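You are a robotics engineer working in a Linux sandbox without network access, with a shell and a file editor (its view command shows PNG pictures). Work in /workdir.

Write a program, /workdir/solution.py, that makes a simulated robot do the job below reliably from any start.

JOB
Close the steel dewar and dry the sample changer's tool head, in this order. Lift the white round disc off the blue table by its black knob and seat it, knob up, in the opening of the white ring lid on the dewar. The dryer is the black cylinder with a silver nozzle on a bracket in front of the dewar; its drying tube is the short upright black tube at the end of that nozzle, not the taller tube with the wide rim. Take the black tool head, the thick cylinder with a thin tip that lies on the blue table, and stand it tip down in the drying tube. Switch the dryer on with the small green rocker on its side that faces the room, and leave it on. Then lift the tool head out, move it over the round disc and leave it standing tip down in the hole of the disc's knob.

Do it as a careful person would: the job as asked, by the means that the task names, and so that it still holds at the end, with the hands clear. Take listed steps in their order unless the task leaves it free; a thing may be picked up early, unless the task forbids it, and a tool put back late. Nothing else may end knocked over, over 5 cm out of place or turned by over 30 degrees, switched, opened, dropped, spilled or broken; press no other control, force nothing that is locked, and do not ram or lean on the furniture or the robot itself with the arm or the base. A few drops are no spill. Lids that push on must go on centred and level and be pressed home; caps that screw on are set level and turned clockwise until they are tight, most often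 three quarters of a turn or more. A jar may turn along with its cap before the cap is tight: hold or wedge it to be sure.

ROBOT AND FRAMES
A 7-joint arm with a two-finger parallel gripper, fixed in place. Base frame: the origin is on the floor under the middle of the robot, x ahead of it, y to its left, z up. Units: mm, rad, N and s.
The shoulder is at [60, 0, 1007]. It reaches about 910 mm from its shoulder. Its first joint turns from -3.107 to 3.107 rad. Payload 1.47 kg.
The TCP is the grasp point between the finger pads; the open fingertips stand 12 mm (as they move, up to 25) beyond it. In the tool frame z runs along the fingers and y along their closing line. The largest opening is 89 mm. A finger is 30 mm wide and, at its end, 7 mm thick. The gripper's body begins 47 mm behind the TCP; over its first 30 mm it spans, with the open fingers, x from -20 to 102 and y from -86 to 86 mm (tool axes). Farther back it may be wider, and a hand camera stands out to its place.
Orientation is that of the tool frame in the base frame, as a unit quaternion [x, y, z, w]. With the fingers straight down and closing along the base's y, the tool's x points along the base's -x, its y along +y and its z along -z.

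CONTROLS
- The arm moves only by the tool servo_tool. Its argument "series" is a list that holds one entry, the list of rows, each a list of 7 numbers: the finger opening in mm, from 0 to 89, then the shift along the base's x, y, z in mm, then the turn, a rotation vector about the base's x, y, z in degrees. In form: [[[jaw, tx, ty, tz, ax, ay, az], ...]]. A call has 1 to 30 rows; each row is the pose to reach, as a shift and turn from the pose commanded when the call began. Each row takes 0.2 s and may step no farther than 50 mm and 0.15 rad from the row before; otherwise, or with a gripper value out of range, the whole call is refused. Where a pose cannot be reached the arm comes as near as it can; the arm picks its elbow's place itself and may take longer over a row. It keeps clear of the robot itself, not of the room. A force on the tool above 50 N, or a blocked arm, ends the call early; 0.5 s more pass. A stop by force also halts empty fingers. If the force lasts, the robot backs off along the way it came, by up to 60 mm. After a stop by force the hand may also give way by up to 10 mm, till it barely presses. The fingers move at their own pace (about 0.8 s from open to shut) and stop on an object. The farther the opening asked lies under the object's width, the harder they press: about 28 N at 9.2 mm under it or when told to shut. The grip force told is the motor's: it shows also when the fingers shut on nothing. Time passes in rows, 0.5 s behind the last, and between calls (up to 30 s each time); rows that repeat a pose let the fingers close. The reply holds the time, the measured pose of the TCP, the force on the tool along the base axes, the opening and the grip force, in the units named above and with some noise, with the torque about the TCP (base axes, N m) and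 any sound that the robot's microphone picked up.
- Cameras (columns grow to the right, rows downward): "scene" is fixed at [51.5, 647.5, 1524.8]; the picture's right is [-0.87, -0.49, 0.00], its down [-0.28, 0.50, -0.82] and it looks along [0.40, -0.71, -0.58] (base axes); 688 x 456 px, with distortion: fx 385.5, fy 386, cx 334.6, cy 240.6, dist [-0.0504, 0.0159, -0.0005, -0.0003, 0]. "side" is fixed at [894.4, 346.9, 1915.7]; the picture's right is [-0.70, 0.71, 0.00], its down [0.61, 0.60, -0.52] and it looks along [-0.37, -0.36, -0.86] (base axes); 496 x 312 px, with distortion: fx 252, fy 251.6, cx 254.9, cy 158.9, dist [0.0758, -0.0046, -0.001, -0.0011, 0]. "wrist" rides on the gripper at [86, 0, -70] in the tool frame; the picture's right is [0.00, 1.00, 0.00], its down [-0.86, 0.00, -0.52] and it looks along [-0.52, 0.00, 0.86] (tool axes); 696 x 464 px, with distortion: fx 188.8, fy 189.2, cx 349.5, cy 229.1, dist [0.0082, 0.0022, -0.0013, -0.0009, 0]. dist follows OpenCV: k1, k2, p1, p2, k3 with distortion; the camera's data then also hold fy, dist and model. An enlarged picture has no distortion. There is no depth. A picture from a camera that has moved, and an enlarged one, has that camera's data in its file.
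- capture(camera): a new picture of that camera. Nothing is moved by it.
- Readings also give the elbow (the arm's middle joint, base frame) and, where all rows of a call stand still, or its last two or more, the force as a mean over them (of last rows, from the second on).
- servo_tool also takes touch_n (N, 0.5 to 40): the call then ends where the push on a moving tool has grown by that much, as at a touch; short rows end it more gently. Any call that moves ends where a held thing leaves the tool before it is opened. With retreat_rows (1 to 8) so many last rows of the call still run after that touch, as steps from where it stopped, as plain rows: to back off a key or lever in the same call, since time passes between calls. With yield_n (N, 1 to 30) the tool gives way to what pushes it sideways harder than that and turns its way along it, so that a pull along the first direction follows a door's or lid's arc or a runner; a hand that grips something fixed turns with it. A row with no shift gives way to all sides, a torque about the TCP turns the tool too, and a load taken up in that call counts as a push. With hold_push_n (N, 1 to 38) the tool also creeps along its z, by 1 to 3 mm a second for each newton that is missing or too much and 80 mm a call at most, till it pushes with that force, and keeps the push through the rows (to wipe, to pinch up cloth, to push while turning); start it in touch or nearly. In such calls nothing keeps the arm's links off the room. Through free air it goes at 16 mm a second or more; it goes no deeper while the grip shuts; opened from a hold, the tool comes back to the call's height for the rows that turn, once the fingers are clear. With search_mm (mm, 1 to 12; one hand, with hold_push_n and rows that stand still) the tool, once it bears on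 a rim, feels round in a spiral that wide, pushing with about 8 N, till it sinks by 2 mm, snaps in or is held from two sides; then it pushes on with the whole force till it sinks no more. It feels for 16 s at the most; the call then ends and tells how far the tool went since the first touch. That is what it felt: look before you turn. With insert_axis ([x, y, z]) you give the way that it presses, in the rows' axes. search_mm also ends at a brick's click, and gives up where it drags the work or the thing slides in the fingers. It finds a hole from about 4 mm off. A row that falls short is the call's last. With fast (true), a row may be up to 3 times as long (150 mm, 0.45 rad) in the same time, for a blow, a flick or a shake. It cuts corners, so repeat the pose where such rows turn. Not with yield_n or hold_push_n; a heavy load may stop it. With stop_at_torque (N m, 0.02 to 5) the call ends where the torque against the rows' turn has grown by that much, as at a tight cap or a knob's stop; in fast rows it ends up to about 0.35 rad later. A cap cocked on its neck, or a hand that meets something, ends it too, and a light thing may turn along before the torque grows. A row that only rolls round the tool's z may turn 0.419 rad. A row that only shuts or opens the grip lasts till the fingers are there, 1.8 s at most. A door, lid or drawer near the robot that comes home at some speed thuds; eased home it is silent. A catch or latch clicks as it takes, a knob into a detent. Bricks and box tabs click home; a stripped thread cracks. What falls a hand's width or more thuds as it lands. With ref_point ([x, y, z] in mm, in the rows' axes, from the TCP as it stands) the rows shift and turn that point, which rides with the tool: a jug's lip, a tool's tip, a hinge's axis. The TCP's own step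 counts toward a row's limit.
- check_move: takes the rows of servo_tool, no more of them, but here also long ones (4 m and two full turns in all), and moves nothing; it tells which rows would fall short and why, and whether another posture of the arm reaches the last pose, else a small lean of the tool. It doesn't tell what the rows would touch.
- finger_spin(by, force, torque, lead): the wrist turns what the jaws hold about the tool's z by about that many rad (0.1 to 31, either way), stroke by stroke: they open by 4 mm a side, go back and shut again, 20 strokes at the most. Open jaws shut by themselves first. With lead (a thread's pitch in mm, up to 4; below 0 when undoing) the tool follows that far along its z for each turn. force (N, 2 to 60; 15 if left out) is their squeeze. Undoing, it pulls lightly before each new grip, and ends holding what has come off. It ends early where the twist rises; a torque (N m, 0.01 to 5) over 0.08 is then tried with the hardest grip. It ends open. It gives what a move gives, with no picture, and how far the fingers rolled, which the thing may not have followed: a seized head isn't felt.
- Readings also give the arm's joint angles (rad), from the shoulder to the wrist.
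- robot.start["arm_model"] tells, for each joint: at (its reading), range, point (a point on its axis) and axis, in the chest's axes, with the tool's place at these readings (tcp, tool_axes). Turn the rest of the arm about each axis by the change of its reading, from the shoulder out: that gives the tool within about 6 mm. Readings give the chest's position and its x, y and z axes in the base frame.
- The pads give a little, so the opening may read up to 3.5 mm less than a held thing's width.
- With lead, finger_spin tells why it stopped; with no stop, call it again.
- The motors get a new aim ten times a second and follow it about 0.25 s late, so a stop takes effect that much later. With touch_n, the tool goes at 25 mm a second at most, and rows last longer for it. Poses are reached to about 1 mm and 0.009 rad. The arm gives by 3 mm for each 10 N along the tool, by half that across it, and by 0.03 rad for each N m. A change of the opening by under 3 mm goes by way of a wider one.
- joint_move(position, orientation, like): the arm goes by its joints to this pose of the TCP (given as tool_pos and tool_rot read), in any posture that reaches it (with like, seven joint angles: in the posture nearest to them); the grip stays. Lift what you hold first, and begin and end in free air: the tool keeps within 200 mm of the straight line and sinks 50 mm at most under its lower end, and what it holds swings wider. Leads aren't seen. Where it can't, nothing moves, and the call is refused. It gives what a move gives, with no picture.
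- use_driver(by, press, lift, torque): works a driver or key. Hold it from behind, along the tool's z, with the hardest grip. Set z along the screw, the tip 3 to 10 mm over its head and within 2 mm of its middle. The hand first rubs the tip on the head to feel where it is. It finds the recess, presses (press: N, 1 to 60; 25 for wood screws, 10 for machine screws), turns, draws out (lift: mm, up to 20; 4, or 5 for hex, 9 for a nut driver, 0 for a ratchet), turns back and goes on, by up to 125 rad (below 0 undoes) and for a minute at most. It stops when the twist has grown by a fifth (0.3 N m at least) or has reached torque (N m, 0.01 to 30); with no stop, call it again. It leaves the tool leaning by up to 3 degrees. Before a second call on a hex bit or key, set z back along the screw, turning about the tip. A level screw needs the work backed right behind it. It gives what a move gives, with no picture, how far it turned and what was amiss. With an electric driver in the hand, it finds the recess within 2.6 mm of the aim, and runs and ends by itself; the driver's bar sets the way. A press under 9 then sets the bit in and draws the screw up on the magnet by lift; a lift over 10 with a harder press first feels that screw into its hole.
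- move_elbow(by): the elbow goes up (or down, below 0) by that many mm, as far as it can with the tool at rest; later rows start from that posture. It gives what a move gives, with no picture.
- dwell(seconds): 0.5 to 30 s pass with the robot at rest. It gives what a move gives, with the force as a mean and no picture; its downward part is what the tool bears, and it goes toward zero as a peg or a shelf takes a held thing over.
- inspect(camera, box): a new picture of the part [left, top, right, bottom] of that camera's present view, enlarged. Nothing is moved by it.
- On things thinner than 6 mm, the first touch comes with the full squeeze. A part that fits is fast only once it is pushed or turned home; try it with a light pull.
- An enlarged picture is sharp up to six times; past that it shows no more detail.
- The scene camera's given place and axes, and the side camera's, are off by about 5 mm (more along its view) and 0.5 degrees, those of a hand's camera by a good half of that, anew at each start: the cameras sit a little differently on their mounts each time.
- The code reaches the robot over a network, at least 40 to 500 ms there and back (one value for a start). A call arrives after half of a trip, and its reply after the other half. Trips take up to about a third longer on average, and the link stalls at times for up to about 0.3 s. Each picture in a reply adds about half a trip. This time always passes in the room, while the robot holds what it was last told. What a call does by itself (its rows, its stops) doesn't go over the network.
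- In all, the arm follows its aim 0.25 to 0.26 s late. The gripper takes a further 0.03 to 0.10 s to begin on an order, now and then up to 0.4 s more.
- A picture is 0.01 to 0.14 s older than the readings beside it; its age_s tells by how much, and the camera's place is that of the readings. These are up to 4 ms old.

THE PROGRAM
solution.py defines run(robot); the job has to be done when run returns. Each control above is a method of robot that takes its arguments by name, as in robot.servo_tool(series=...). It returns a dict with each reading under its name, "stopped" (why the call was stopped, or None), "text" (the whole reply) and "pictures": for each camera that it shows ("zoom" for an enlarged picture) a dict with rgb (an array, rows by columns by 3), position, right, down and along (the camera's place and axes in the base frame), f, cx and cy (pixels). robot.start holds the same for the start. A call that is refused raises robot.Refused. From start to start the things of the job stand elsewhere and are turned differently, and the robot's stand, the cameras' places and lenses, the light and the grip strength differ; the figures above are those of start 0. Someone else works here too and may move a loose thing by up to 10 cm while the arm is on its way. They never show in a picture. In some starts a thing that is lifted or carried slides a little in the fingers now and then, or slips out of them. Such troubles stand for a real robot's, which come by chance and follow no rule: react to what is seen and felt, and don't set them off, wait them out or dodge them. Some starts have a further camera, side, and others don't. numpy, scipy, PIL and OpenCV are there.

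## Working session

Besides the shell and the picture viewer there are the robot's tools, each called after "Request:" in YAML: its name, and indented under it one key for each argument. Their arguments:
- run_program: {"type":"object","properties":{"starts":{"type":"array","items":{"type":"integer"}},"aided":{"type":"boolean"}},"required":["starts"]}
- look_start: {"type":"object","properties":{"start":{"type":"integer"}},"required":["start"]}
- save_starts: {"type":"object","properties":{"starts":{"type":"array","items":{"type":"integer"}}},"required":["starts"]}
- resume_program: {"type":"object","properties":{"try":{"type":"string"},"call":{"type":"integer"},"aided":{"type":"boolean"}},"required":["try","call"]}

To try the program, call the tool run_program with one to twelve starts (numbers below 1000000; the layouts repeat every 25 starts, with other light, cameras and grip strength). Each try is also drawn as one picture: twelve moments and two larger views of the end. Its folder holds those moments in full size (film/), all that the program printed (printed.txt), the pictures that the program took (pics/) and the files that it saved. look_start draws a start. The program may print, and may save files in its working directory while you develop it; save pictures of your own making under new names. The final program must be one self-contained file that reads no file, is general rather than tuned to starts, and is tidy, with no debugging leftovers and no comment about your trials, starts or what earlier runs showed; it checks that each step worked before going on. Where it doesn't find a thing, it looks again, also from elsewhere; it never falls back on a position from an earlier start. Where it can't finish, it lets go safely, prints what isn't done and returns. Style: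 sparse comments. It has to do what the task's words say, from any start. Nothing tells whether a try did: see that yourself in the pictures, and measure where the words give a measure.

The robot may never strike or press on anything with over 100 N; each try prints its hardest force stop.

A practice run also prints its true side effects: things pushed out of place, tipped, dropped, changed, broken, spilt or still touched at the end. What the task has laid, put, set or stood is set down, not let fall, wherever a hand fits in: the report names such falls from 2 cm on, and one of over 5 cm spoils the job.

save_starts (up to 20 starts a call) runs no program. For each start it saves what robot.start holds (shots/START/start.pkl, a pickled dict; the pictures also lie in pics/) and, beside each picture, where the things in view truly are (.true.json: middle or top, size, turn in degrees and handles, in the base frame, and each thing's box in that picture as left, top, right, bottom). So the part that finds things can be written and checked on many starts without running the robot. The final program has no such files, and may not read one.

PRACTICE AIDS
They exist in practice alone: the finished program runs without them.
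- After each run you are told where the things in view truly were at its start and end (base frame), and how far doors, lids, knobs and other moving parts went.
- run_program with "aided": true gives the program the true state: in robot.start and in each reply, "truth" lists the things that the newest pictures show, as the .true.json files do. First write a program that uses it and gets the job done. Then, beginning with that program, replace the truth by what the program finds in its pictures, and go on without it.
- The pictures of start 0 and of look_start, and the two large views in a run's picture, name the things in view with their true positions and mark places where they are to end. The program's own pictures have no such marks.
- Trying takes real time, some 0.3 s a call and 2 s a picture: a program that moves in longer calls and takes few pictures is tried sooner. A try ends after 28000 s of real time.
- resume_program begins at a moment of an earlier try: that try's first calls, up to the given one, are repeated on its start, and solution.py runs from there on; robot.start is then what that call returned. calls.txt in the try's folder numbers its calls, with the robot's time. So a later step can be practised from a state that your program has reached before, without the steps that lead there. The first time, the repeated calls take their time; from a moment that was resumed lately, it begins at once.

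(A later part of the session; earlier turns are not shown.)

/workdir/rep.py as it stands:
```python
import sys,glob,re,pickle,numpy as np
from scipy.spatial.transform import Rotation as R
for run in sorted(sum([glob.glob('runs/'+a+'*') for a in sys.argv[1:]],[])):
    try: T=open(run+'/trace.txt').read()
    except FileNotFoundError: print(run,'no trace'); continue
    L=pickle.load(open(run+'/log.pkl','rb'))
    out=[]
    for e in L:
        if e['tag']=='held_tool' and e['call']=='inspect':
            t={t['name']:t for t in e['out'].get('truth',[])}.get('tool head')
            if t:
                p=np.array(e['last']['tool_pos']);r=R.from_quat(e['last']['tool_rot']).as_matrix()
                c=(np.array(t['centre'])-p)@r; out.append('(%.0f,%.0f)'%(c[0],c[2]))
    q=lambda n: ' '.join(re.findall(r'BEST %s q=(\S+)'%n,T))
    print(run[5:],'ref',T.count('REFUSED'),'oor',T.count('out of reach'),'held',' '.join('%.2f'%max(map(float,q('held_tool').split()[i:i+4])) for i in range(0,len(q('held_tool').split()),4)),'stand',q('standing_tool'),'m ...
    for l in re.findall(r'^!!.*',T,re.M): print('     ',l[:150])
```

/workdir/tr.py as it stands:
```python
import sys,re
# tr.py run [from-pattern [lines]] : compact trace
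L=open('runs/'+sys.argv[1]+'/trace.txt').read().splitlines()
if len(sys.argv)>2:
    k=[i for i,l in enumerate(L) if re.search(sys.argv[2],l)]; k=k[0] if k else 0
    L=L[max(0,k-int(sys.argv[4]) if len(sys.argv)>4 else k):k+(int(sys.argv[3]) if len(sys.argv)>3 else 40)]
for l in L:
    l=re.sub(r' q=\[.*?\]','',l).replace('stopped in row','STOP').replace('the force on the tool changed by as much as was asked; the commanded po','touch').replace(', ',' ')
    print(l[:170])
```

Request:
run_program:
  starts: [55,66,68,51,73,74,70,71,57,59,63,67]
  aided: true

```text
start 55: the program ran to its end; ended at 348 s after 174 calls; force stops 0; side effects: none; picture: runs/063_start55/film.png
truly, at the start (base frame, mm): round disc middle [332.0, 603.0, 815.0], turned 52.0 degrees; ring lid seat top [528.0, 362.0, 1008.0], turned -45.0 degrees; tool head middle [56.0, 795.0, 825.0], turned -45.0 degrees; drying tube top [628.0, -84.0, 882.0], turned -45.0 degrees; disc port top [332.0, 603.0, 786.0], turned 52.0 degrees; ring lid middle [528.0, 362.0, 1005.0], turned -45.0 degrees
truly, at the end (base frame, mm): round disc middle [528.0, 361.0, 1023.0], turned -87.0 degrees; ring lid seat top [528.0, 362.0, 1008.0], turned -45.0 degrees; tool head middle [525.0, 355.0, 1086.0], turned 66.0 degrees; drying tube top [628.0, -84.0, 882.0], turned -45.0 degrees; disc port top [528.0, 361.0, 994.0], turned -87.0 degrees; ring lid middle [528.0, 362.0, 1005.0], turned -45.0 degrees; blue sample puck middle [600.0, 340.0, 862.0], turned -45.0 degrees
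truly, parts that move: dryer switch turns from 12 (shut) to -12 (open) degrees: 12 at the start, -12 to 12 on the way, -12 at the end; red stop button slides from 0 (shut) to 5 (open) mm: 0 at the start, 0 to 0 on the way, 0 at the end; right mirror knob turns from -150 (shut) to 150 (open) degrees: 40 at the start, 40 to 40 on the way, 40 at the end; yellow cable tag turns from -70 (shut) to 70 (open) degrees: 0 at the start, 0 to 0 on the way, 0 at the end; cream cable tag turns from -70 (shut) to 70 (open) degrees: -0 at the start, -0 to -0 on the way, -0 at the end; goniometer turntable turns from -16 (shut) to 16 (open) degrees: 0 at the start, 0 to 0 on the way, 0 at the end; left mirror knob turns from -150 (shut) to 150 (open) degrees: 0 at the start, 0 to 0 on the way, 0 at the end; scan button slides from 0 (shut) to 3 (open) mm: -0 at the start, -0 to -0 on the way, -0 at the end
Trying to seat the disc in the lid: the knob slid in the fingers.
Trying to seat the disc in the lid: a move was stopped: stopped in row 13: the held thing left the tool; the commanded pose is now the measured one.
The dewar is closed, the dryer is on and the tool head stands in the disc's knob.

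start 66: the program ran to its end; ended at 296 s after 148 calls; force stops 0; side effects: none; picture: runs/063_start66/film.png
truly, at the start (base frame, mm): round disc middle [266.0, 649.0, 815.0], turned 132.0 degrees; ring lid seat top [528.0, 361.0, 1008.0], turned -45.0 degrees; tool head middle [56.0, 795.0, 825.0], turned -45.0 degrees; drying tube top [628.0, -84.0, 882.0], turned -45.0 degrees; disc port top [266.0, 649.0, 786.0], turned 132.0 degrees
truly, at the end (base frame, mm): round disc middle [528.0, 361.0, 1023.0], turned 42.0 degrees; ring lid seat top [528.0, 361.0, 1008.0], turned -45.0 degrees; tool head middle [526.0, 355.0, 1086.0], turned 70.0 degrees; drying tube top [628.0, -84.0, 882.0], turned -45.0 degrees; disc port top [528.0, 361.0, 994.0], turned 42.0 degrees; ring lid middle [528.0, 361.0, 1005.0], turned -45.0 degrees; blue sample puck middle [600.0, 340.0, 862.0], turned -45.0 degrees
truly, parts that move: dryer switch turns from 12 (shut) to -12 (open) degrees: 12 at the start, -12 to 12 on the way, -12 at the end; red stop button slides from 0 (shut) to 5 (open) mm: 0 at the start, 0 to 0 on the way, 0 at the end; right mirror knob turns from -150 (shut) to 150 (open) degrees: 40 at the start, 40 to 40 on the way, 40 at the end; left mirror knob turns from -150 (shut) to 150 (open) degrees: 0 at the start, 0 to 0 on the way, 0 at the end; yellow cable tag turns from -70 (shut) to 70 (open) degrees: 0 at the start, 0 to 0 on the way, 0 at the end; goniometer turntable turns from -16 (shut) to 16 (open) degrees: 0 at the start, 0 to 0 on the way, 0 at the end; scan button slides from 0 (shut) to 3 (open) mm: -0 at the start, -0 to -0 on the way, -0 at the end
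Trying to seat the disc in the lid: the knob is not between the fingers.
The dewar is closed, the dryer is on and the tool head stands in the disc's knob.

start 68: the program ran to its end; ended at 308 s after 148 calls; force stops 0; side effects: none; picture: runs/063_start68/film.png
truly, at the start (base frame, mm): round disc middle [225.0, 636.0, 815.0], turned -118.0 degrees; ring lid seat top [528.0, 362.0, 1008.0], turned -45.0 degrees; tool head middle [56.0, 795.0, 825.0], turned -45.0 degrees; drying tube top [628.0, -84.0, 882.0], turned -45.0 degrees; disc port top [225.0, 636.0, 786.0], turned -118.0 degrees; ring lid middle [528.0, 362.0, 1005.0], turned -45.0 degrees; cream cable tag middle [404.0, 470.0, 834.0], turned to -0.0 degrees (shut -70.0, open 70.0); yellow cable tag middle [409.0, 484.0, 825.0], turned to 0.0 degrees (shut -70.0, open 70.0)
truly, at the end (base frame, mm): round disc middle [528.0, 362.0, 1023.0], turned 156.0 degrees; ring lid seat top [528.0, 362.0, 1008.0], turned -45.0 degrees; tool head middle [526.0, 357.0, 1086.0], turned 70.0 degrees; drying tube top [628.0, -84.0, 882.0], turned -45.0 degrees; disc port top [528.0, 362.0, 994.0], turned 156.0 degrees; ring lid middle [528.0, 362.0, 1005.0], turned -45.0 degrees
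truly, parts that move: cream cable tag turns from -70 (shut) to 70 (open) degrees: -0 at the start, -0 to -0 on the way, -0 at the end; yellow cable tag turns from -70 (shut) to 70 (open) degrees: 0 at the start, 0 to 0 on the way, 0 at the end; dryer switch turns from 12 (shut) to -12 (open) degrees: 12 at the start, -12 to 12 on the way, -12 at the end; red stop button slides from 0 (shut) to 5 (open) mm: 0 at the start, 0 to 0 on the way, 0 at the end; left mirror knob turns from -150 (shut) to 150 (open) degrees: 0 at the start, 0 to 0 on the way, 0 at the end; right mirror knob turns from -150 (shut) to 150 (open) degrees: 40 at the start, 40 to 40 on the way, 40 at the end; goniometer turntable turns from -16 (shut) to 16 (open) degrees: 0 at the start, 0 to 0 on the way, 0 at the end; scan button slides from 0 (shut) to 3 (open) mm: -0 at the start, -0 to -0 on the way, -0 at the end
Trying to seat the disc in the lid: the knob is not between the fingers.
The dewar is closed, the dryer is on and the tool head stands in the disc's knob.

start 51: the program ran to its end; ended at 285 s after 132 calls; force stops 0; side effects: none; picture: runs/063_start51/film.png
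truly, at the start (base frame, mm): round disc middle [693.0, 152.0, 815.0], turned -105.0 degrees; ring lid seat top [679.0, -168.0, 1008.0], turned -90.0 degrees; tool head middle [652.0, 472.0, 825.0], turned -90.0 degrees; drying tube top [435.0, -554.0, 882.0], turned -90.0 degrees; disc port top [693.0, 152.0, 786.0], turned -105.0 degrees
truly, at the end (base frame, mm): round disc middle [678.0, -168.0, 1023.0], turned 167.0 degrees; ring lid seat top [679.0, -168.0, 1008.0], turned -90.0 degrees; tool head middle [673.0, -170.0, 1086.0], turned 16.0 degrees; drying tube top [435.0, -554.0, 882.0], turned -90.0 degrees; disc port top [678.0, -168.0, 994.0], turned 167.0 degrees; ring lid middle [679.0, -168.0, 1005.0], turned -90.0 degrees; blue sample puck middle [715.0, -234.0, 862.0], turned -90.0 degrees; cream cable tag middle [668.0, -4.0, 834.0], turned to -0.0 degrees (shut -70.0, open 70.0); yellow cable tag middle [681.0, 2.0, 825.0], turned to 0.0 degrees (shut -70.0, open 70.0)
truly, parts that move: cream cable tag turns from -70 (shut) to 70 (open) degrees: -0 at the start, -0 to -0 on the way, -0 at the end; yellow cable tag turns from -70 (shut) to 70 (open) degrees: 0 at the start, 0 to 0 on the way, 0 at the end; dryer switch turns from 12 (shut) to -12 (open) degrees: 12 at the start, -12 to 12 on the way, -12 at the end; red stop button slides from 0 (shut) to 5 (open) mm: 0 at the start, 0 to 0 on the way, 0 at the end; right mirror knob turns from -150 (shut) to 150 (open) degrees: 40 at the start, 40 to 40 on the way, 40 at the end; left mirror knob turns from -150 (shut) to 150 (open) degrees: 0 at the start, 0 to 0 on the way, 0 at the end; goniometer turntable turns from -16 (shut) to 16 (open) degrees: 0 at the start, 0 to 0 on the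 way, 0 at the end; scan button slides from 0 (shut) to 3 (open) mm: -0 at the start, -0 to -0 on the way, -0 at the end
The dewar is closed, the dryer is on and the tool head stands in the disc's knob.

start 73: the program ran to its end; ended at 353 s after 152 calls; force stops 0; side effects: none; picture: runs/063_start73/film.png
truly, at the start (base frame, mm): round disc middle [684.0, 252.0, 815.0], turned -8.0 degrees; ring lid seat top [679.0, -168.0, 1008.0], turned -90.0 degrees; tool head middle [652.0, 472.0, 825.0], turned -90.0 degrees; drying tube top [435.0, -554.0, 882.0], turned -90.0 degrees; disc port top [684.0, 252.0, 786.0], turned -8.0 degrees
truly, at the end (base frame, mm): round disc middle [680.0, -167.0, 1023.0], turned -100.0 degrees; ring lid seat top [681.0, -167.0, 1008.0], turned -91.0 degrees; tool head middle [664.0, -156.0, 1088.0], turned 19.0 degrees; drying tube top [435.0, -554.0, 882.0], turned -90.0 degrees; disc port top [680.0, -167.0, 994.0], turned -100.0 degrees; ring lid middle [681.0, -167.0, 1005.0], turned -91.0 degrees; blue sample puck middle [715.0, -234.0, 862.0], turned -90.0 degrees; cream cable tag middle [668.0, -4.0, 834.0], turned to -0.0 degrees (shut -70.0, open 70.0); yellow cable tag middle [681.0, 2.0, 825.0], turned to 0.0 degrees (shut -70.0, open 70.0)
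truly, parts that move: cream cable tag turns from -70 (shut) to 70 (open) degrees: -0 at the start, -0 to -0 on the way, -0 at the end; yellow cable tag turns from -70 (shut) to 70 (open) degrees: 0 at the start, 0 to 0 on the way, 0 at the end; dryer switch turns from 12 (shut) to -12 (open) degrees: 12 at the start, -12 to 12 on the way, -12 at the end; red stop button slides from 0 (shut) to 5 (open) mm: 0 at the start, 0 to 0 on the way, 0 at the end; goniometer turntable turns from -16 (shut) to 16 (open) degrees: 0 at the start, 0 to 0 on the way, 0 at the end; left mirror knob turns from -150 (shut) to 150 (open) degrees: 0 at the start, 0 to 0 on the way, 0 at the end; right mirror knob turns from -150 (shut) to 150 (open) degrees: 40 at the start, 40 to 40 on the way, 40 at the end; scan button slides from 0 (shut) to 3 (open) mm: -0 at the start, -0 to -0 on the way, -0 at the end
Trying to stand the tool head in the drying tube: the tool head did not come up with the hand.
The dewar is closed, the dryer is on and the tool head stands in the disc's knob.

start 74: the program ran to its end; ended at 262 s after 134 calls; force stops 0; side effects: none; picture: runs/063_start74/film.png
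truly, at the start (base frame, mm): round disc middle [612.0, 239.0, 815.0], turned -111.0 degrees; ring lid seat top [629.0, -168.0, 1008.0], turned -90.0 degrees; tool head middle [602.0, 472.0, 825.0], turned -90.0 degrees; drying tube top [385.0, -554.0, 882.0], turned -90.0 degrees; dryer switch middle [347.0, -398.0, 863.0], turned to 12.0 degrees (shut 12.0, open -12.0); disc port top [612.0, 239.0, 786.0], turned -111.0 degrees
truly, at the end (base frame, mm): round disc middle [628.0, -168.0, 1023.0], turned 157.0 degrees; ring lid seat top [629.0, -168.0, 1008.0], turned -90.0 degrees; tool head middle [621.0, -170.0, 1086.0], turned 15.0 degrees; drying tube top [385.0, -554.0, 882.0], turned -90.0 degrees; disc port top [628.0, -168.0, 994.0], turned 157.0 degrees; ring lid middle [629.0, -168.0, 1005.0], turned -90.0 degrees; blue sample puck middle [665.0, -234.0, 862.0], turned -90.0 degrees; yellow cable tag middle [631.0, 2.0, 825.0], turned to 0.0 degrees (shut -70.0, open 70.0)
truly, parts that move: dryer switch turns from 12 (shut) to -12 (open) degrees: 12 at the start, -12 to 12 on the way, -12 at the end; yellow cable tag turns from -70 (shut) to 70 (open) degrees: 0 at the start, 0 to 0 on the way, 0 at the end; red stop button slides from 0 (shut) to 5 (open) mm: 0 at the start, 0 to 0 on the way, 0 at the end; cream cable tag turns from -70 (shut) to 70 (open) degrees: -0 at the start, -0 to -0 on the way, -0 at the end; left mirror knob turns from -150 (shut) to 150 (open) degrees: 0 at the start, 0 to 0 on the way, 0 at the end; right mirror knob turns from -150 (shut) to 150 (open) degrees: 40 at the start, 40 to 40 on the way, 40 at the end; goniometer turntable turns from -16 (shut) to 16 (open) degrees: 0 at the start, 0 to 0 on the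 way, 0 at the end; scan button slides from 0 (shut) to 3 (open) mm: -0 at the start, -0 to -0 on the way, -0 at the end
The dewar is closed, the dryer is on and the tool head stands in the disc's knob.

start 70: the program ran to its end; ended at 247 s after 132 calls; force stops 0; side effects: none; picture: runs/063_start70/film.png
truly, at the start (base frame, mm): round disc middle [396.0, 528.0, 815.0], turned -51.0 degrees; ring lid seat top [599.0, 291.0, 1008.0], turned -45.0 degrees; tool head middle [127.0, 724.0, 825.0], turned -45.0 degrees; drying tube top [699.0, -154.0, 882.0], turned -45.0 degrees; dryer switch middle [562.0, -71.0, 863.0], turned to 12.0 degrees (shut 12.0, open -12.0); disc port top [396.0, 528.0, 786.0], turned -51.0 degrees; ring lid middle [599.0, 291.0, 1005.0], turned -45.0 degrees
truly, at the end (base frame, mm): round disc middle [599.0, 290.0, 1023.0], turned -137.0 degrees; ring lid seat top [599.0, 291.0, 1008.0], turned -45.0 degrees; tool head middle [598.0, 285.0, 1086.0], turned 60.0 degrees; drying tube top [699.0, -154.0, 882.0], turned -45.0 degrees; dryer switch middle [562.0, -71.0, 863.0], turned to -12.0 degrees (shut 12.0, open -12.0); disc port top [599.0, 290.0, 994.0], turned -137.0 degrees; ring lid middle [599.0, 291.0, 1005.0], turned -45.0 degrees; blue sample puck middle [671.0, 269.0, 862.0], turned -45.0 degrees
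truly, parts that move: dryer switch turns from 12 (shut) to -12 (open) degrees: 12 at the start, -12 to 12 on the way, -12 at the end; red stop button slides from 0 (shut) to 5 (open) mm: 0 at the start, 0 to 0 on the way, 0 at the end; right mirror knob turns from -150 (shut) to 150 (open) degrees: 40 at the start, 40 to 40 on the way, 40 at the end; left mirror knob turns from -150 (shut) to 150 (open) degrees: 0 at the start, 0 to 0 on the way, 0 at the end; yellow cable tag turns from -70 (shut) to 70 (open) degrees: 0 at the start, 0 to 0 on the way, 0 at the end; cream cable tag turns from -70 (shut) to 70 (open) degrees: -0 at the start, -0 to -0 on the way, -0 at the end; goniometer turntable turns from -16 (shut) to 16 (open) degrees: 0 at the start, 0 to 0 on the way, 0 at the end; scan button slides from 0 (shut) to 3 (open) mm: -0 at the start, -0 to -0 on the way, -0 at the end
The dewar is closed, the dryer is on and the tool head stands in the disc's knob.

start 71: the program ran to its end; ended at 285 s after 145 calls; force stops 0; side effects: none; picture: runs/063_start71/film.png
truly, at the start (base frame, mm): round disc middle [642.0, 160.0, 815.0], turned 177.0 degrees; ring lid seat top [629.0, -218.0, 1008.0], turned -90.0 degrees; tool head middle [602.0, 422.0, 825.0], turned -90.0 degrees; drying tube top [385.0, -603.0, 882.0], turned -90.0 degrees; dryer switch middle [347.0, -447.0, 863.0], turned to 12.0 degrees (shut 12.0, open -12.0); disc port top [642.0, 160.0, 786.0], turned 177.0 degrees; ring lid middle [629.0, -218.0, 1005.0], turned -90.0 degrees
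truly, at the end (base frame, mm): round disc middle [630.0, -218.0, 1023.0], turned 89.0 degrees; ring lid seat top [629.0, -218.0, 1008.0], turned -90.0 degrees; tool head middle [624.0, -218.0, 1086.0], turned 10.0 degrees; drying tube top [385.0, -603.0, 882.0], turned -90.0 degrees; disc port top [630.0, -218.0, 994.0], turned 89.0 degrees; ring lid middle [629.0, -218.0, 1005.0], turned -90.0 degrees; green sample puck middle [695.0, -178.0, 862.0], turned -90.0 degrees; yellow cable tag middle [631.0, -48.0, 825.0], turned to 0.0 degrees (shut -70.0, open 70.0)
truly, parts that move: dryer switch turns from 12 (shut) to -12 (open) degrees: 12 at the start, -12 to 12 on the way, -12 at the end; yellow cable tag turns from -70 (shut) to 70 (open) degrees: 0 at the start, 0 to 0 on the way, 0 at the end; red stop button slides from 0 (shut) to 5 (open) mm: 0 at the start, 0 to 0 on the way, 0 at the end; right mirror knob turns from -150 (shut) to 150 (open) degrees: 40 at the start, 40 to 40 on the way, 40 at the end; left mirror knob turns from -150 (shut) to 150 (open) degrees: 0 at the start, 0 to 0 on the way, 0 at the end; cream cable tag turns from -70 (shut) to 70 (open) degrees: -0 at the start, -0 to -0 on the way, -0 at the end; goniometer turntable turns from -16 (shut) to 16 (open) degrees: 0 at the start, 0 to 0 on the way, 0 at the end; scan button slides from 0 (shut) to 3 (open) mm: -0 at the start, -0 to -0 on the way, -0 at the end
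Trying to stand the tool head in the knob: the tool head's tip missed the hole.
The dewar is closed, the dryer is on and the tool head stands in the disc's knob.

start 57: the program ran to its end; ended at 252 s after 134 calls; force stops 0; side effects: none; picture: runs/063_start57/film.png
truly, at the start (base frame, mm): round disc middle [615.0, 272.0, 815.0], turned 84.0 degrees; ring lid seat top [629.0, -168.0, 1008.0], turned -90.0 degrees; tool head middle [602.0, 472.0, 825.0], turned -90.0 degrees; drying tube top [385.0, -554.0, 882.0], turned -90.0 degrees; dryer switch middle [347.0, -398.0, 863.0], turned to 12.0 degrees (shut 12.0, open -12.0); disc port top [615.0, 272.0, 786.0], turned 84.0 degrees
truly, at the end (base frame, mm): round disc middle [629.0, -168.0, 1023.0], turned -8.0 degrees; ring lid seat top [629.0, -168.0, 1008.0], turned -90.0 degrees; tool head middle [624.0, -171.0, 1086.0], turned 39.0 degrees; drying tube top [385.0, -554.0, 882.0], turned -90.0 degrees; disc port top [629.0, -168.0, 994.0], turned -8.0 degrees; ring lid middle [629.0, -168.0, 1005.0], turned -90.0 degrees; blue sample puck middle [665.0, -234.0, 862.0], turned -90.0 degrees; cream cable tag middle [618.0, -4.0, 834.0], turned to -0.0 degrees (shut -70.0, open 70.0); yellow cable tag middle [631.0, 2.0, 825.0], turned to 0.0 degrees (shut -70.0, open 70.0)
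truly, parts that move: dryer switch turns from 12 (shut) to -12 (open) degrees: 12 at the start, -12 to 12 on the way, -12 at the end; cream cable tag turns from -70 (shut) to 70 (open) degrees: -0 at the start, -0 to -0 on the way, -0 at the end; yellow cable tag turns from -70 (shut) to 70 (open) degrees: 0 at the start, 0 to 0 on the way, 0 at the end; red stop button slides from 0 (shut) to 5 (open) mm: 0 at the start, 0 to 0 on the way, 0 at the end; goniometer turntable turns from -16 (shut) to 16 (open) degrees: 0 at the start, 0 to 0 on the way, 0 at the end; right mirror knob turns from -150 (shut) to 150 (open) degrees: 40 at the start, 40 to 40 on the way, 40 at the end; left mirror knob turns from -150 (shut) to 150 (open) degrees: 0 at the start, 0 to 0 on the way, 0 at the end; scan button slides from 0 (shut) to 3 (open) mm: -0 at the start, -0 to -0 on the way, -0 at the end
The dewar is closed, the dryer is on and the tool head stands in the disc's knob.

start 59: the program ran to its end; ended at 307 s after 134 calls; force stops 0; side effects: none; picture: runs/063_start59/film.png
truly, at the start (base frame, mm): round disc middle [271.0, 550.0, 815.0], turned 157.0 degrees; ring lid seat top [528.0, 291.0, 1008.0], turned -45.0 degrees; tool head middle [56.0, 724.0, 825.0], turned -45.0 degrees; drying tube top [628.0, -154.0, 882.0], turned -45.0 degrees; disc port top [271.0, 550.0, 786.0], turned 157.0 degrees
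truly, at the end (base frame, mm): round disc middle [527.0, 290.0, 1023.0], turned 67.0 degrees; ring lid seat top [528.0, 291.0, 1008.0], turned -45.0 degrees; tool head middle [523.0, 284.0, 1086.0], turned 64.0 degrees; drying tube top [628.0, -154.0, 882.0], turned -45.0 degrees; disc port top [527.0, 290.0, 994.0], turned 67.0 degrees; ring lid middle [528.0, 291.0, 1005.0], turned -45.0 degrees; blue sample puck middle [600.0, 270.0, 862.0], turned -45.0 degrees
truly, parts that move: yellow cable tag turns from -70 (shut) to 70 (open) degrees: 0 at the start, 0 to 0 on the way, 0 at the end; dryer switch turns from 12 (shut) to -12 (open) degrees: 12 at the start, -12 to 12 on the way, -12 at the end; red stop button slides from 0 (shut) to 5 (open) mm: 0 at the start, 0 to 0 on the way, 0 at the end; cream cable tag turns from -70 (shut) to 70 (open) degrees: -0 at the start, -0 to -0 on the way, -0 at the end; goniometer turntable turns from -16 (shut) to 16 (open) degrees: 0 at the start, 0 to 0 on the way, 0 at the end; left mirror knob turns from -150 (shut) to 150 (open) degrees: 0 at the start, 0 to 0 on the way, 0 at the end; scan button slides from 0 (shut) to 3 (open) mm: -0 at the start, -0 to -0 on the way, -0 at the end; right mirror knob turns from -150 (shut) to 150 (open) degrees: 40 at the start, 40 to 40 on the way, 40 at the end
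The dewar is closed, the dryer is on and the tool head stands in the disc's knob.

start 63: the program ran to its end; ended at 465 s after 229 calls; force stops 0; side effects: none; picture: runs/063_start63/film.png
truly, at the start (base frame, mm): round disc middle [605.0, 170.0, 815.0], turned -171.0 degrees; ring lid seat top [629.0, -218.0, 1008.0], turned -90.0 degrees; tool head middle [602.0, 422.0, 825.0], turned -90.0 degrees; drying tube top [385.0, -603.0, 882.0], turned -90.0 degrees; dryer switch middle [347.0, -447.0, 863.0], turned to 12.0 degrees (shut 12.0, open -12.0); disc port top [605.0, 170.0, 786.0], turned -171.0 degrees; ring lid middle [629.0, -218.0, 1005.0], turned -90.0 degrees
truly, at the end (base frame, mm): round disc middle [629.0, -218.0, 1023.0], turned 55.0 degrees; ring lid seat top [629.0, -218.0, 1008.0], turned -90.0 degrees; tool head middle [631.0, -220.0, 1086.0], turned 124.0 degrees; drying tube top [385.0, -603.0, 882.0], turned -90.0 degrees; disc port top [629.0, -218.0, 994.0], turned 55.0 degrees; ring lid middle [629.0, -218.0, 1005.0], turned -90.0 degrees; yellow cable tag middle [631.0, -48.0, 825.0], turned to 0.0 degrees (shut -70.0, open 70.0)
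truly, parts that move: dryer switch turns from 12 (shut) to -12 (open) degrees: 12 at the start, -12 to 12 on the way, -12 at the end; yellow cable tag turns from -70 (shut) to 70 (open) degrees: 0 at the start, 0 to 0 on the way, 0 at the end; red stop button slides from 0 (shut) to 5 (open) mm: 0 at the start, 0 to 0 on the way, 0 at the end; left mirror knob turns from -150 (shut) to 150 (open) degrees: 0 at the start, 0 to 0 on the way, 0 at the end; right mirror knob turns from -150 (shut) to 150 (open) degrees: 40 at the start, 40 to 40 on the way, 40 at the end; cream cable tag turns from -70 (shut) to 70 (open) degrees: -0 at the start, -0 to -0 on the way, -0 at the end; goniometer turntable turns from -16 (shut) to 16 (open) degrees: 0 at the start, 0 to 0 on the way, 0 at the end; scan button slides from 0 (shut) to 3 (open) mm: -0 at the start, -0 to -0 on the way, -0 at the end
Trying to seat the disc in the lid: a move was stopped: stopped in row 10: the held thing left the tool; the commanded pose is now the measured one.
Trying to stand the tool head in the drying tube: the tool head did not come upright.
Trying to stand the tool head in the drying tube: the arm fell short of a pose.
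Trying to stand the tool head in the drying tube: the tool head did not come upright.
Trying to stand the tool head in the drying tube: the fingers met something on their way to the tool head.
The dewar is closed, the dryer is on and the tool head stands in the disc's knob.

start 67: the program ran to its end; ended at 304 s after 133 calls; force stops 0; side effects: none; picture: runs/063_start67/film.png
truly, at the start (base frame, mm): round disc middle [641.0, 151.0, 815.0], turned -13.0 degrees; ring lid seat top [629.0, -168.0, 1008.0], turned -90.0 degrees; tool head middle [602.0, 472.0, 825.0], turned -90.0 degrees; drying tube top [385.0, -554.0, 882.0], turned -90.0 degrees; dryer switch middle [347.0, -398.0, 863.0], turned to 12.0 degrees (shut 12.0, open -12.0); disc port top [641.0, 151.0, 786.0], turned -13.0 degrees; ring lid middle [629.0, -168.0, 1005.0], turned -90.0 degrees
truly, at the end (base frame, mm): round disc middle [629.0, -168.0, 1023.0], turned -100.0 degrees; ring lid seat top [629.0, -168.0, 1008.0], turned -90.0 degrees; tool head middle [623.0, -170.0, 1086.0], turned 15.0 degrees; drying tube top [385.0, -554.0, 882.0], turned -90.0 degrees; disc port top [629.0, -168.0, 994.0], turned -100.0 degrees; ring lid middle [629.0, -168.0, 1005.0], turned -90.0 degrees; yellow cable tag middle [631.0, 2.0, 825.0], turned to 0.0 degrees (shut -70.0, open 70.0)
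truly, parts that move: dryer switch turns from 12 (shut) to -12 (open) degrees: 12 at the start, -12 to 12 on the way, -12 at the end; yellow cable tag turns from -70 (shut) to 70 (open) degrees: 0 at the start, 0 to 0 on the way, 0 at the end; red stop button slides from 0 (shut) to 5 (open) mm: 0 at the start, 0 to 0 on the way, 0 at the end; right mirror knob turns from -150 (shut) to 150 (open) degrees: 40 at the start, 40 to 40 on the way, 40 at the end; left mirror knob turns from -150 (shut) to 150 (open) degrees: 0 at the start, 0 to 0 on the way, 0 at the end; cream cable tag turns from -70 (shut) to 70 (open) degrees: -0 at the start, -0 to -0 on the way, -0 at the end; goniometer turntable turns from -16 (shut) to 16 (open) degrees: 0 at the start, 0 to 0 on the way, 0 at the end; scan button slides from 0 (shut) to 3 (open) mm: -0 at the start, -0 to -0 on the way, -0 at the end
The dewar is closed, the dryer is on and the tool head stands in the disc's knob.
```

```bash
cd /workdir; python3 rep.py 063; python3 tr.py 063_start73 take_standing_tool 70
```

```text
063_start51 ref 0 oor 0 held 0.98 0.97 0.90 stand 0.84 0.86 0.84 meas min 0.65 (19,10) (19,9) (19,2)
063_start55 ref 0 oor 0 held 0.97 0.86 0.91 stand 0.89 0.89 0.75 meas min 0.70 (19,11) (38,-34) (22,4)
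      !! seat_disc after call 32: the knob slid in the fingers
      !! seat_disc after call 55: a move was stopped: stopped in row 13: the held thing left the tool; the commanded pose is now the measured one
063_start57 ref 0 oor 0 held 0.98 0.94 0.97 stand 0.84 0.83 0.72 meas min 0.70 (19,9) (38,-35) (20,4)
063_start59 ref 0 oor 0 held 0.98 0.97 0.93 stand 0.83 0.83 0.80 meas min 0.72 (20,10) (20,11) (17,5)
063_start63 ref 0 oor 0 held 0.98 0.97 1.00 0.98 0.93 stand 0.88 0.86 0.73 meas min 0.67 (18,10) (19,12) (15,22) (15,22) (25,6)
      !! seat_disc after call 35: a move was stopped: stopped in row 10: the held thing left the tool; the commanded pose is now the measured one
      !! stand_tool after call 86: the tool head did not come upright
      !! stand_tool after call 105: the arm fell short of a pose
      !! stand_tool after call 126: the tool head did not come upright
      !! stand_tool after call 138: the fingers met something on their way to the tool head
063_start66 ref 0 oor 0 held 0.98 0.91 0.93 stand 0.84 0.86 0.77 meas min 0.00 (20,12) (20,12) (20,3)
      !! seat_disc after call 28: the knob is not between the fingers
063_start67 ref 0 oor 0 held 0.98 0.95 0.95 stand 0.86 0.88 0.77 meas min 0.76 (19,11) (20,10) (21,3)
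063_start68 ref 0 oor 0 held 0.98 0.93 0.84 stand 0.86 0.88 0.73 meas min 0.00 (19,11) (19,11) (20,1)
      !! seat_disc after call 28: the knob is not between the fingers
063_start70 ref 0 oor 0 held 0.98 0.93 0.81 stand 0.89 0.91 0.83 meas min 0.71 (19,9) (20,10) (20,3)
063_start71 ref 0 oor 0 held 0.98 0.95 0.88 0.88 stand 0.86 0.84 0.75 meas min 0.72 (19,10) (20,9) (19,4) (19,4)
      !! stand_tool after call 125: the tool head's tip missed the hole
063_start73 ref 0 oor 0 held 0.98 1.00 0.90 stand 0.89 0.88 0.58 meas min 0.75 (20,10) (25,9) (23,2)
      !! stand_tool after call 61: the tool head did not come up with the hand
063_start74 ref 0 oor 0 held 0.98 0.97 0.97 stand 0.83 0.86 0.72 meas min 0.70 (20,10) (20,10) (18,4)
>> take_standing_tool
#126 servo t=303 p=[384.5 -517.3 1013.8] F=[-0.2 0.0 0.1] o=88.5  
#127 servo t=306 p=[435.4 -553.5 993.7] F=[-0.1 0.7 -0.5] o=88.5  
#128 servo t=309 p=[435.2 -553.4 994.1] F=[-0.7 -0.7 0.6] o=28.8  
#129 servo t=311 p=[410.7 -536.5 1023.0] F=[-0.1 0.0 -4.3] o=28.8  
#130 dwell t=313 p=[411.1 -536.5 1023.0] F=[1.2 0.3 -4.2] o=28.8  
#131 servo t=314 p=[397.9 -526.8 1040.2] F=[0.1 0.1 -4.9] o=28.8  
>> carry_tool
#132 servo t=316 p=[397.6 -526.9 1080.5] F=[0.3 0.0 -4.0] o=28.8  
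#133 joint t=318 p=[398.4 -526.7 1199.9] F=[0.1 0.5 -4.6] o=28.8  
#134 joint t=320 p=[681.4 -166.3 1201.2] F=[-1.5 0.6 -4.5] o=28.8  
#135 joint t=322 p=[673.9 -195.3 1204.2] F=[-0.1 -0.5 -3.6] o=28.8  
>> insert_tool
#136 dwell t=323 p=[673.8 -195.6 1204.3] F=[0.6 -0.1 -3.2] o=28.8  
#137 inspect held_tool | round disc [681.0 -166.0 1023.0] t0 y-99.0 | tool head [678.0 -196.0 1182.0] t24 y14.0
      BEST held_tool q=0.86 [65.9 -0.9 20.1] tilt 70.8 az 0
      BEST held_tool q=0.86 [65.9 -0.9 20.1] tilt 70.8 az 0
      BEST held_tool q=0.88 [65.9 -0.9 20.2] tilt 70.9 az 0
      BEST held_tool q=0.90 [65.9 -0.9 20.2] tilt 71.0 az 0
#138 servo t=329 p=[638.8 -169.0 1156.5] F=[0.1 0.0 -4.3] o=28.8  
#139 dwell t=331 p=[638.9 -169.2 1156.3] F=[0.6 0.0 -4.3] o=28.8  
#140 inspect still_holds | round disc [681.0 -166.0 1023.0] t0 y-99.0 | tool head [641.0 -170.0 1130.0] t20 y17.0
      STILL q=0.67
#141 servo t=333 p=[653.1 -168.3 1137.5] F=[0.0 0.9 -4.4] o=28.8  
#142 dwell t=335 p=[653.0 -168.5 1137.5] F=[-0.1 0.0 -3.5] o=28.8  
#143 inspect still_holds | round disc [681.0 -166.0 1023.0] t0 y-99.0 | tool head [654.0 -169.0 1111.0] t17 y17.0
      STILL q=0.64
#144 servo t=339 p=[676.2 -166.0 1112.8] F=[0.7 0.0 0.0] o=28.8 STOP 14: touch 
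>> release_tool
#145 servo t=342 p=[676.6 -165.9 1112.4] F=[0.7 -0.5 -2.7] o=88.7  
#146 servo t=344 p=[659.6 -168.0 1106.4] F=[-0.8 1.1 -0.4] o=88.7  
#147 dwell t=346 p=[660.3 -167.5 1105.5] F=[-0.9 0.4 -0.1] o=88.7  
#148 servo t=347 p=[603.6 -172.5 1125.1] F=[0.6 1.0 -0.5] o=88.7  
#149 servo t=349 p=[610.6 -123.1 1172.2] F=[0.9 -0.4 -0.9] o=88.7  
>> view_standing_tool
#150 servo t=350 p=[610.6 -123.0 1172.2] F=[-0.4 0.4 -0.1] o=88.7  
#151 inspect standing_tool | round disc [680.0 -167.0 1023.0] t0 y-100.0 | tool head [664.0 -156.0 1088.0] t15 y19.0
      BEST standing_tool q=0.58 [672.5 -164.3 1037.7] tilt 10.2 az -82
>> clear_hand
#152 servo t=352 p=[550.4 -128.2 1210.5] F=[0.8 0.3 -0.4] o=88.7  
```

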